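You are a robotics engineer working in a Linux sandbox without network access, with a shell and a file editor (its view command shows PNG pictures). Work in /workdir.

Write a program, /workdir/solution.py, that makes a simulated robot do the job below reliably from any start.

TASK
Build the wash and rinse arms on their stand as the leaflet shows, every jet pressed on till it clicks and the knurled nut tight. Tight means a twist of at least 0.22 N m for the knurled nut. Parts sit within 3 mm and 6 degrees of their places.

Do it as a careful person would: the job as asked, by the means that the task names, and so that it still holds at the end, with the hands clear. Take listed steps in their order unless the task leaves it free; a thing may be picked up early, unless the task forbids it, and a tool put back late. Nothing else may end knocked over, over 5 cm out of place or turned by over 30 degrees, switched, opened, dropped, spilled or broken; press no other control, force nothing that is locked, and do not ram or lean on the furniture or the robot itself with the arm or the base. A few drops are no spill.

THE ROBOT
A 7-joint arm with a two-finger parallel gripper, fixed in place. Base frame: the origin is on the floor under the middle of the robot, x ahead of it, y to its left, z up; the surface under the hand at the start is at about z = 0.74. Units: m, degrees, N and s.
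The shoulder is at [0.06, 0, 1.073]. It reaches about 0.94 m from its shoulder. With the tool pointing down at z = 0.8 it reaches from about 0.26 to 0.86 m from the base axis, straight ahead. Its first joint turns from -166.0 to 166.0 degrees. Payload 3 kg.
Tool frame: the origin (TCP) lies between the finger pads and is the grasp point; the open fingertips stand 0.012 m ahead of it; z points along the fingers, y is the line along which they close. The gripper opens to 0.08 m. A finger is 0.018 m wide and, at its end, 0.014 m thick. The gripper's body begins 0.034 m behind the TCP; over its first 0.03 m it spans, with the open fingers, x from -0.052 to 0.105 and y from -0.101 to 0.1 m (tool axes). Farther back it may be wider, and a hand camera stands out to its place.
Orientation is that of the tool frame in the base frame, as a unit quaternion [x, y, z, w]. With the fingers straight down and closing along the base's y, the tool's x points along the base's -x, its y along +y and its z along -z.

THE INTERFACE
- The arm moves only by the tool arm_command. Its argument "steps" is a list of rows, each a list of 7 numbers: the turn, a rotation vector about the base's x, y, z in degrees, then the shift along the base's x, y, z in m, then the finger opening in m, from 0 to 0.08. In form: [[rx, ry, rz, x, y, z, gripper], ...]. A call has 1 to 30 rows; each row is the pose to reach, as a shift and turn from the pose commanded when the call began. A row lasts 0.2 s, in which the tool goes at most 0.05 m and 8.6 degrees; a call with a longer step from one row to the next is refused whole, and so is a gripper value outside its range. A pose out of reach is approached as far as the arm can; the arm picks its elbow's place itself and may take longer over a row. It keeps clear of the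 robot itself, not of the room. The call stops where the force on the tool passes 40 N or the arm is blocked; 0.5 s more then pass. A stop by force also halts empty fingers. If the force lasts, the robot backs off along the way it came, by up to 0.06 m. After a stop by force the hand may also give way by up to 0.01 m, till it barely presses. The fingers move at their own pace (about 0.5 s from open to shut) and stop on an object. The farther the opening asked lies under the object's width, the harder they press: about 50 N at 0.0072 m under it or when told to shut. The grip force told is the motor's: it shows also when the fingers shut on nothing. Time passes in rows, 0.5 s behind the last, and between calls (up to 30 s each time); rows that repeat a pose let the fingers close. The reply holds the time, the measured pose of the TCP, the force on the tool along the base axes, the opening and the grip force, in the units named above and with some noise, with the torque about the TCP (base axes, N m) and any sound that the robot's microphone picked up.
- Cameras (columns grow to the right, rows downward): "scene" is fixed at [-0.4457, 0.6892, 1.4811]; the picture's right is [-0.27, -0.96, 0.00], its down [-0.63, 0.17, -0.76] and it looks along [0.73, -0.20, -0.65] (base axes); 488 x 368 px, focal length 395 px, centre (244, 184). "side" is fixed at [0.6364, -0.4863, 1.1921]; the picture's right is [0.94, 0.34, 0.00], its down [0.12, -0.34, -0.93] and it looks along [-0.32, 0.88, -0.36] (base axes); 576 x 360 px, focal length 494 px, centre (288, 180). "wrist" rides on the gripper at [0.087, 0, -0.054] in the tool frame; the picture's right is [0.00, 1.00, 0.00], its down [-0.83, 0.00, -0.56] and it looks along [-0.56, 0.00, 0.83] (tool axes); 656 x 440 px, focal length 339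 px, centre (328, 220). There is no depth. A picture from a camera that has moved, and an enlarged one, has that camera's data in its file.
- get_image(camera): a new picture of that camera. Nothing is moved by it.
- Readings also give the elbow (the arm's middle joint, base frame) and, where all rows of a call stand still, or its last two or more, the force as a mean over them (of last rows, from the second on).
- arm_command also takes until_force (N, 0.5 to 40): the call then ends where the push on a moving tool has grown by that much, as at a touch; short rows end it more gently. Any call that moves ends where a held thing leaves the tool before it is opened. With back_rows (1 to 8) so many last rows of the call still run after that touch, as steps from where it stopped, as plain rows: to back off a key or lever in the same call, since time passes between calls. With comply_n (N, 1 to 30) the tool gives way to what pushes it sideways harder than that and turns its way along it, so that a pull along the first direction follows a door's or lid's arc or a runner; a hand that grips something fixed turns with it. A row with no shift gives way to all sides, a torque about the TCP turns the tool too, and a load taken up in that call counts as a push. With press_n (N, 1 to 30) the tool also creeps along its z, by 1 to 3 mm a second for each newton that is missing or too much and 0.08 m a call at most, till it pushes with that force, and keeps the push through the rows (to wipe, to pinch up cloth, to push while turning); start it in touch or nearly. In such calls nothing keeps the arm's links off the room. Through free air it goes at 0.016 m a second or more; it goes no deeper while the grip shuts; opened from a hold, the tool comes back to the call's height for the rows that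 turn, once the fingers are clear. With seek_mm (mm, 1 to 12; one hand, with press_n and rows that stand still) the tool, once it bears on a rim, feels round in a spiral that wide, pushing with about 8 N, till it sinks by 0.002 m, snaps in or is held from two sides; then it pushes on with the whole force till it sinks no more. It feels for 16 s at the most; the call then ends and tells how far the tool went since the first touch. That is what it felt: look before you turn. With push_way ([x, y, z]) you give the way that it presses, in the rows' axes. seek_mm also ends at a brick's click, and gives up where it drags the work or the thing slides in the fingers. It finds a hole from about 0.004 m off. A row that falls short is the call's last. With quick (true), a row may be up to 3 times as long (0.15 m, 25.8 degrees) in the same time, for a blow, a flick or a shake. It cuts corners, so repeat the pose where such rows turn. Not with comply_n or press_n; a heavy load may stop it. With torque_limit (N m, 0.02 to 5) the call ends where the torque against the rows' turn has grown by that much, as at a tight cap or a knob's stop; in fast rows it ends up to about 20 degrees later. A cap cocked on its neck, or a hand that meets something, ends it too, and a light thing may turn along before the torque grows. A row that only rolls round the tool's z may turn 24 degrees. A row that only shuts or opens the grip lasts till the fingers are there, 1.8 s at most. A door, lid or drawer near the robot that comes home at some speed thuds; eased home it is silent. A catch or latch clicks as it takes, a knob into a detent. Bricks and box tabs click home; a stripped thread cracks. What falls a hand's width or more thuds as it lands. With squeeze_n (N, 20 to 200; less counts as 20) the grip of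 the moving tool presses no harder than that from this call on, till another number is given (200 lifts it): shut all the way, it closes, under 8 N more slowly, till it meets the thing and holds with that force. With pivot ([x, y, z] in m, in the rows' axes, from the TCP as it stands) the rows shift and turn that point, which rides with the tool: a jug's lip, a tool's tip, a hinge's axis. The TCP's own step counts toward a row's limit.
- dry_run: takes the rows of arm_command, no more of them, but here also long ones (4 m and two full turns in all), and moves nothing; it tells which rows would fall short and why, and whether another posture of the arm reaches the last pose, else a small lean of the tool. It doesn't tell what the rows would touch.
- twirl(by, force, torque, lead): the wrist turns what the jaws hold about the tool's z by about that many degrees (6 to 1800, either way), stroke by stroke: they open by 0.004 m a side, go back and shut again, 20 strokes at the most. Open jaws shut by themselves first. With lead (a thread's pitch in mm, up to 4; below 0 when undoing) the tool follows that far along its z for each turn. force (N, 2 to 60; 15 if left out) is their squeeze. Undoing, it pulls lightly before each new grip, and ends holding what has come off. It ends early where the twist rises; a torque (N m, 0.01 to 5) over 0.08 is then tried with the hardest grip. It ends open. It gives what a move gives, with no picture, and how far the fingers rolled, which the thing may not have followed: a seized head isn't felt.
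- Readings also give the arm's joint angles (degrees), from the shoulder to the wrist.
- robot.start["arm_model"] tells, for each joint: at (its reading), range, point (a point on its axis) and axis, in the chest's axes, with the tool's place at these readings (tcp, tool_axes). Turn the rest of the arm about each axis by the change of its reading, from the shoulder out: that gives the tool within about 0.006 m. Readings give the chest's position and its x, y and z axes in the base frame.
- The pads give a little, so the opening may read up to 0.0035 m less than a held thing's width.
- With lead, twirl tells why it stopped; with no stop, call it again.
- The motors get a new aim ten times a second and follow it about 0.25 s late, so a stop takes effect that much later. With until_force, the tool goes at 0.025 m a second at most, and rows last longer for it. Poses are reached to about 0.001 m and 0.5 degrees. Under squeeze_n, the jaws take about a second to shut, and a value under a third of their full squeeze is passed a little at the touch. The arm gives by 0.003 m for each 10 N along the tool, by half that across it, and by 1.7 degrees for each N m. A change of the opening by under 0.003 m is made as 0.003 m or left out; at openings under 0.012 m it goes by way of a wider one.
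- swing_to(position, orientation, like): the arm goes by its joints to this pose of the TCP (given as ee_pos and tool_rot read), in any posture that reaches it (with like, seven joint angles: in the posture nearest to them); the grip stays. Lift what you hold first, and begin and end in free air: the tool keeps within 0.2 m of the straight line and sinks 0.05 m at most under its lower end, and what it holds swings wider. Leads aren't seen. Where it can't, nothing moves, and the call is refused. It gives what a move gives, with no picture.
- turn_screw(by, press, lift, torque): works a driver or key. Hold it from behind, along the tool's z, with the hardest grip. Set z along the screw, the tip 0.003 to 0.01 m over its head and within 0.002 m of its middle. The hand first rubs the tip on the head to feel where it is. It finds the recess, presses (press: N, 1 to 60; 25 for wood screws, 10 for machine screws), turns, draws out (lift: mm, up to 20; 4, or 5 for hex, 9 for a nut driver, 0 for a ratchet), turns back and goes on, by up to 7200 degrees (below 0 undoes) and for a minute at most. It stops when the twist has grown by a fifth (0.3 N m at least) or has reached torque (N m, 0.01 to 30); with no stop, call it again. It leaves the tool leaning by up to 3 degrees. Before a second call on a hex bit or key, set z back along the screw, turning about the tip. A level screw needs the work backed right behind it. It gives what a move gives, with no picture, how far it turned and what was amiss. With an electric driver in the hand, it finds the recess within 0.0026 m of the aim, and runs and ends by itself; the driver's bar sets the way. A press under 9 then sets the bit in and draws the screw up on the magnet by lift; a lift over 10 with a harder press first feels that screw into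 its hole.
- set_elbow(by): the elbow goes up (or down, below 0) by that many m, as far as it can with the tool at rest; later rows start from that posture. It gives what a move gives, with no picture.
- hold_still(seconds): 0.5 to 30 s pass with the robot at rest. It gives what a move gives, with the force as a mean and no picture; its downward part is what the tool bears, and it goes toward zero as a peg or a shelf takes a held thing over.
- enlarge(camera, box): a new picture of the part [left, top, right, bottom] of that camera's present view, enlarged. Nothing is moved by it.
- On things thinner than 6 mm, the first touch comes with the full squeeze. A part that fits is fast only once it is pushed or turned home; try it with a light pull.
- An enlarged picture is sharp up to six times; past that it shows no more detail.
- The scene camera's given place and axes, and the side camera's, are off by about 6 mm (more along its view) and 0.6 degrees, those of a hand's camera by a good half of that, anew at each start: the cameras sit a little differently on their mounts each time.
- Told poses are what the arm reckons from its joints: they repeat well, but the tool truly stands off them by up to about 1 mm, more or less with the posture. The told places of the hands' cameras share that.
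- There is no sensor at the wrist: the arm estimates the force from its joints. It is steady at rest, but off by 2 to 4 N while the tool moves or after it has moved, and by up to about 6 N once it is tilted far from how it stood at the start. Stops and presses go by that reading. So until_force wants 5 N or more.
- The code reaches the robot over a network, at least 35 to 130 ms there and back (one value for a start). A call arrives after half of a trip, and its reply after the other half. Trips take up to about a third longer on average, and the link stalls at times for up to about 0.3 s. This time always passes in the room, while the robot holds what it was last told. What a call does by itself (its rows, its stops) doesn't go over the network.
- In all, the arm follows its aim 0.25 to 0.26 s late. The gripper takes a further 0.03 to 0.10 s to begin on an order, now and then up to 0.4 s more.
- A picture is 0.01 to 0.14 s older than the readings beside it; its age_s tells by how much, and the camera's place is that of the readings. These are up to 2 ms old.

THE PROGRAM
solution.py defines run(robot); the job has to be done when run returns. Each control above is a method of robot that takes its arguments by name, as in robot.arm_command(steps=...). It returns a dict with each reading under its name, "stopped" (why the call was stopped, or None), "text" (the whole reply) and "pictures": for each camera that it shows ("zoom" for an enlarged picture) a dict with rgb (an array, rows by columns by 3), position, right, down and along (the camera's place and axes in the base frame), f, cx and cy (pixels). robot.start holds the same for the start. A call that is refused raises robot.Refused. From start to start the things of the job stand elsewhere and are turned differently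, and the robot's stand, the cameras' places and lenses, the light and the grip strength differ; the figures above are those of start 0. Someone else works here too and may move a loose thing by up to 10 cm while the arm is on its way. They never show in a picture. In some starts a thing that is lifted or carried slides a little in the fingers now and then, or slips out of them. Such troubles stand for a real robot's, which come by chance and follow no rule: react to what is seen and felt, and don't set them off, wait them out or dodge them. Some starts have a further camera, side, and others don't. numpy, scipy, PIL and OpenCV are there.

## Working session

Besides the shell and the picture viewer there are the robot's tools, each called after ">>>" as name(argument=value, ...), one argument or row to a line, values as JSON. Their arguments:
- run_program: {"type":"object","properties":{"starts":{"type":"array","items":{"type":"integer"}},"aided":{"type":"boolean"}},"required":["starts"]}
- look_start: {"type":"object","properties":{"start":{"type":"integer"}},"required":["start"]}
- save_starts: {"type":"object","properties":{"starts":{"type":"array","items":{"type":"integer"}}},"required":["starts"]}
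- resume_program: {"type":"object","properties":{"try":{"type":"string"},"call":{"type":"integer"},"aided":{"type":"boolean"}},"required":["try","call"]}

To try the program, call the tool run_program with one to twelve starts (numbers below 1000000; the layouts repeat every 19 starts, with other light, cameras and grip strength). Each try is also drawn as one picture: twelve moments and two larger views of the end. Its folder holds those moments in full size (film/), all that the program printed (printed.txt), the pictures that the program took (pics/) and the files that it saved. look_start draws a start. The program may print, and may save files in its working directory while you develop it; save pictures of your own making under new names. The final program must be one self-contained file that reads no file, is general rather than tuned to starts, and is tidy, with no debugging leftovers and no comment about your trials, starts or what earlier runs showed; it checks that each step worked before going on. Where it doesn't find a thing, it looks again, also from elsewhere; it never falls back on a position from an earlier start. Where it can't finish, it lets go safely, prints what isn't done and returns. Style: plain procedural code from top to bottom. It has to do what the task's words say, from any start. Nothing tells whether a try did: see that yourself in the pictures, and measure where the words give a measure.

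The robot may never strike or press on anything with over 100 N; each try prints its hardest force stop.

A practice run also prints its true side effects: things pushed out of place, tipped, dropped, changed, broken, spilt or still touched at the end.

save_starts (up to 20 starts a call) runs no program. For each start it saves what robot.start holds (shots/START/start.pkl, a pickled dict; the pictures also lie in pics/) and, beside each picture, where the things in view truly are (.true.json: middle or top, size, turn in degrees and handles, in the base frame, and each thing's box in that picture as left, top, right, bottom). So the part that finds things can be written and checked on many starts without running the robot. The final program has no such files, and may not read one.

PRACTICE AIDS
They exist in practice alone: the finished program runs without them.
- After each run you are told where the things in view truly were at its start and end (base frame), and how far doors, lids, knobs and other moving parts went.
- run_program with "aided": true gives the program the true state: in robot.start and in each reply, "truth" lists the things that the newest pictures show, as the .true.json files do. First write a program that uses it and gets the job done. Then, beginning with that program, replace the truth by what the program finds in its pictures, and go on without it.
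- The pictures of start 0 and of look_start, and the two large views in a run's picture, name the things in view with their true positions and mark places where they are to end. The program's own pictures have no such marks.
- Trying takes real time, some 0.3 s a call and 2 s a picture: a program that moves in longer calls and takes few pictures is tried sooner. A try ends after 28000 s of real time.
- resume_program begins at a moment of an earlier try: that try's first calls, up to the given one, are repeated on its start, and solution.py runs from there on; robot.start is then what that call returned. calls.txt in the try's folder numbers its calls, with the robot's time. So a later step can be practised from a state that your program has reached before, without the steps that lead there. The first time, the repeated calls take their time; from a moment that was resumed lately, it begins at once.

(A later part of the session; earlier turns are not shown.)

View /workdir/tmp/ends049.png

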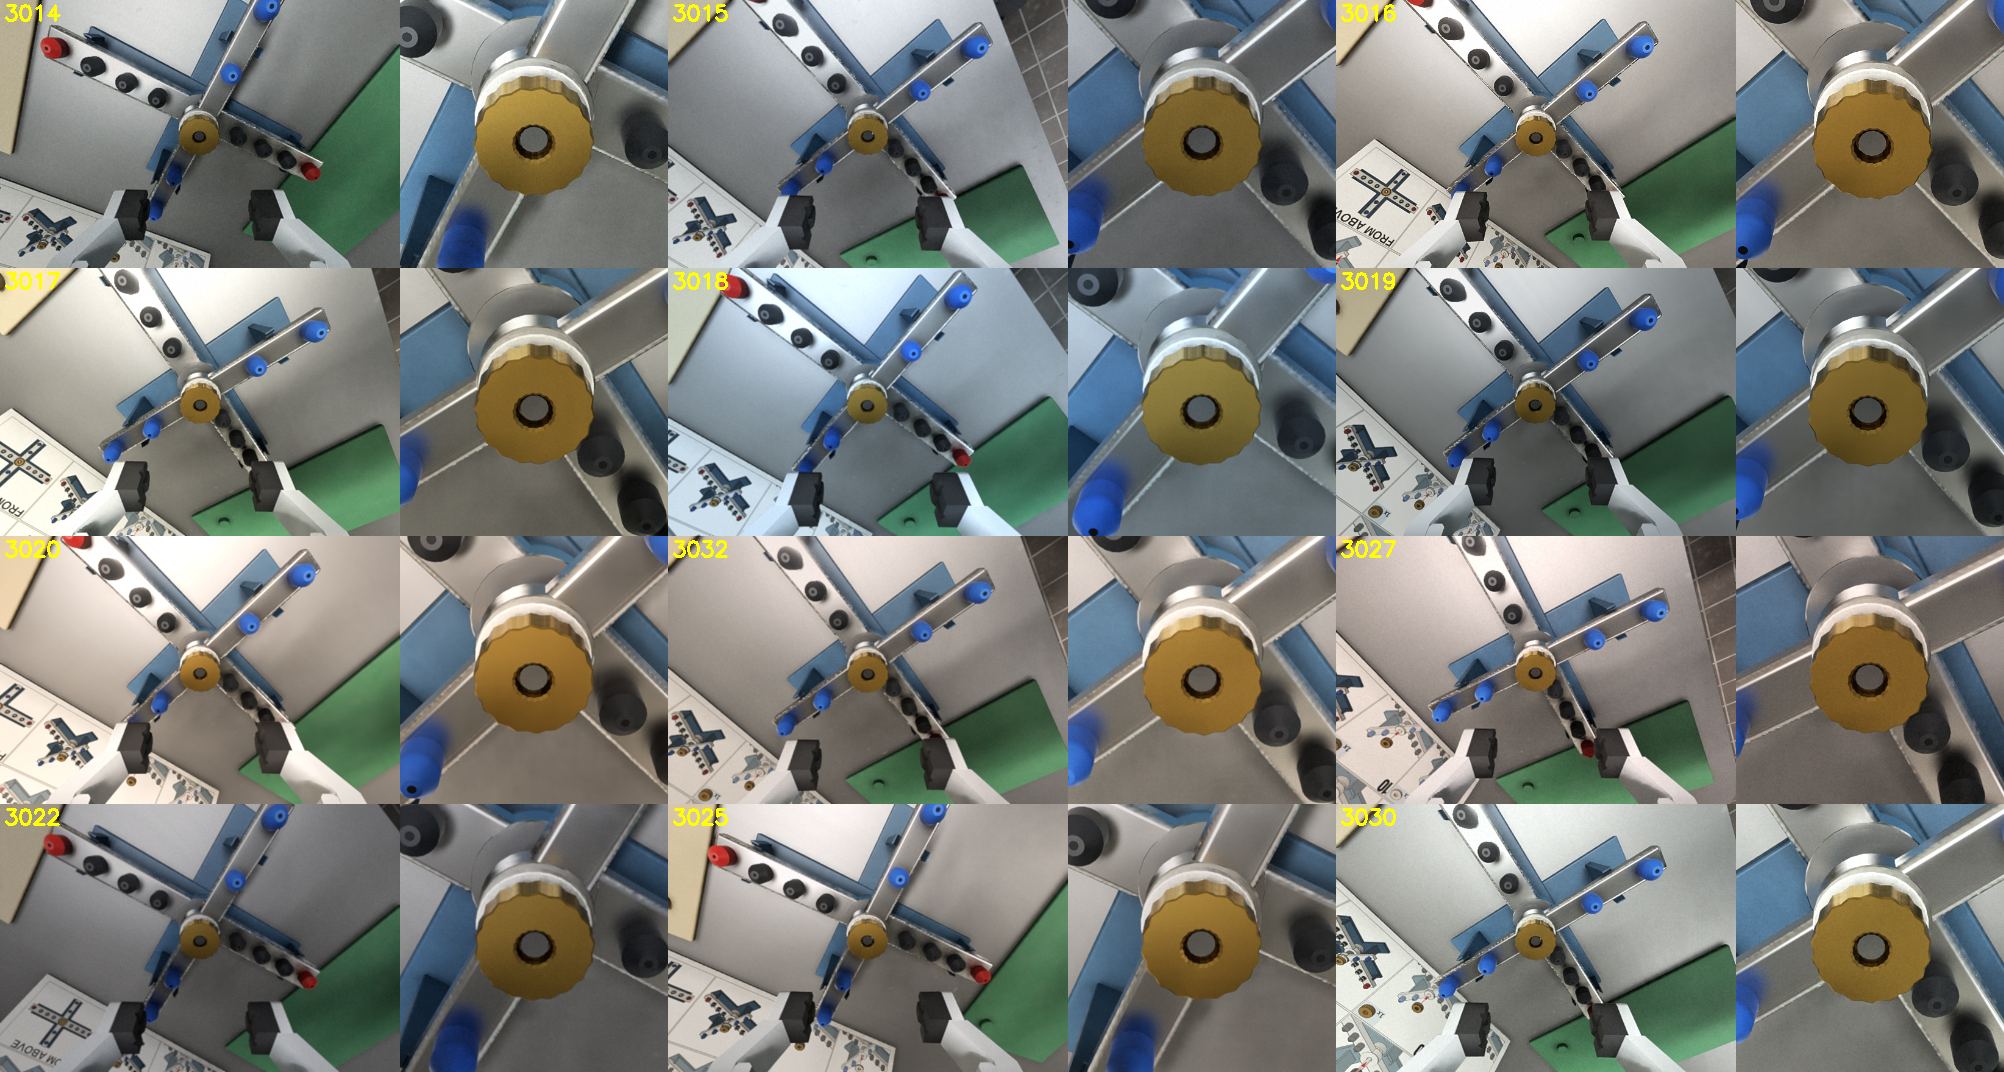

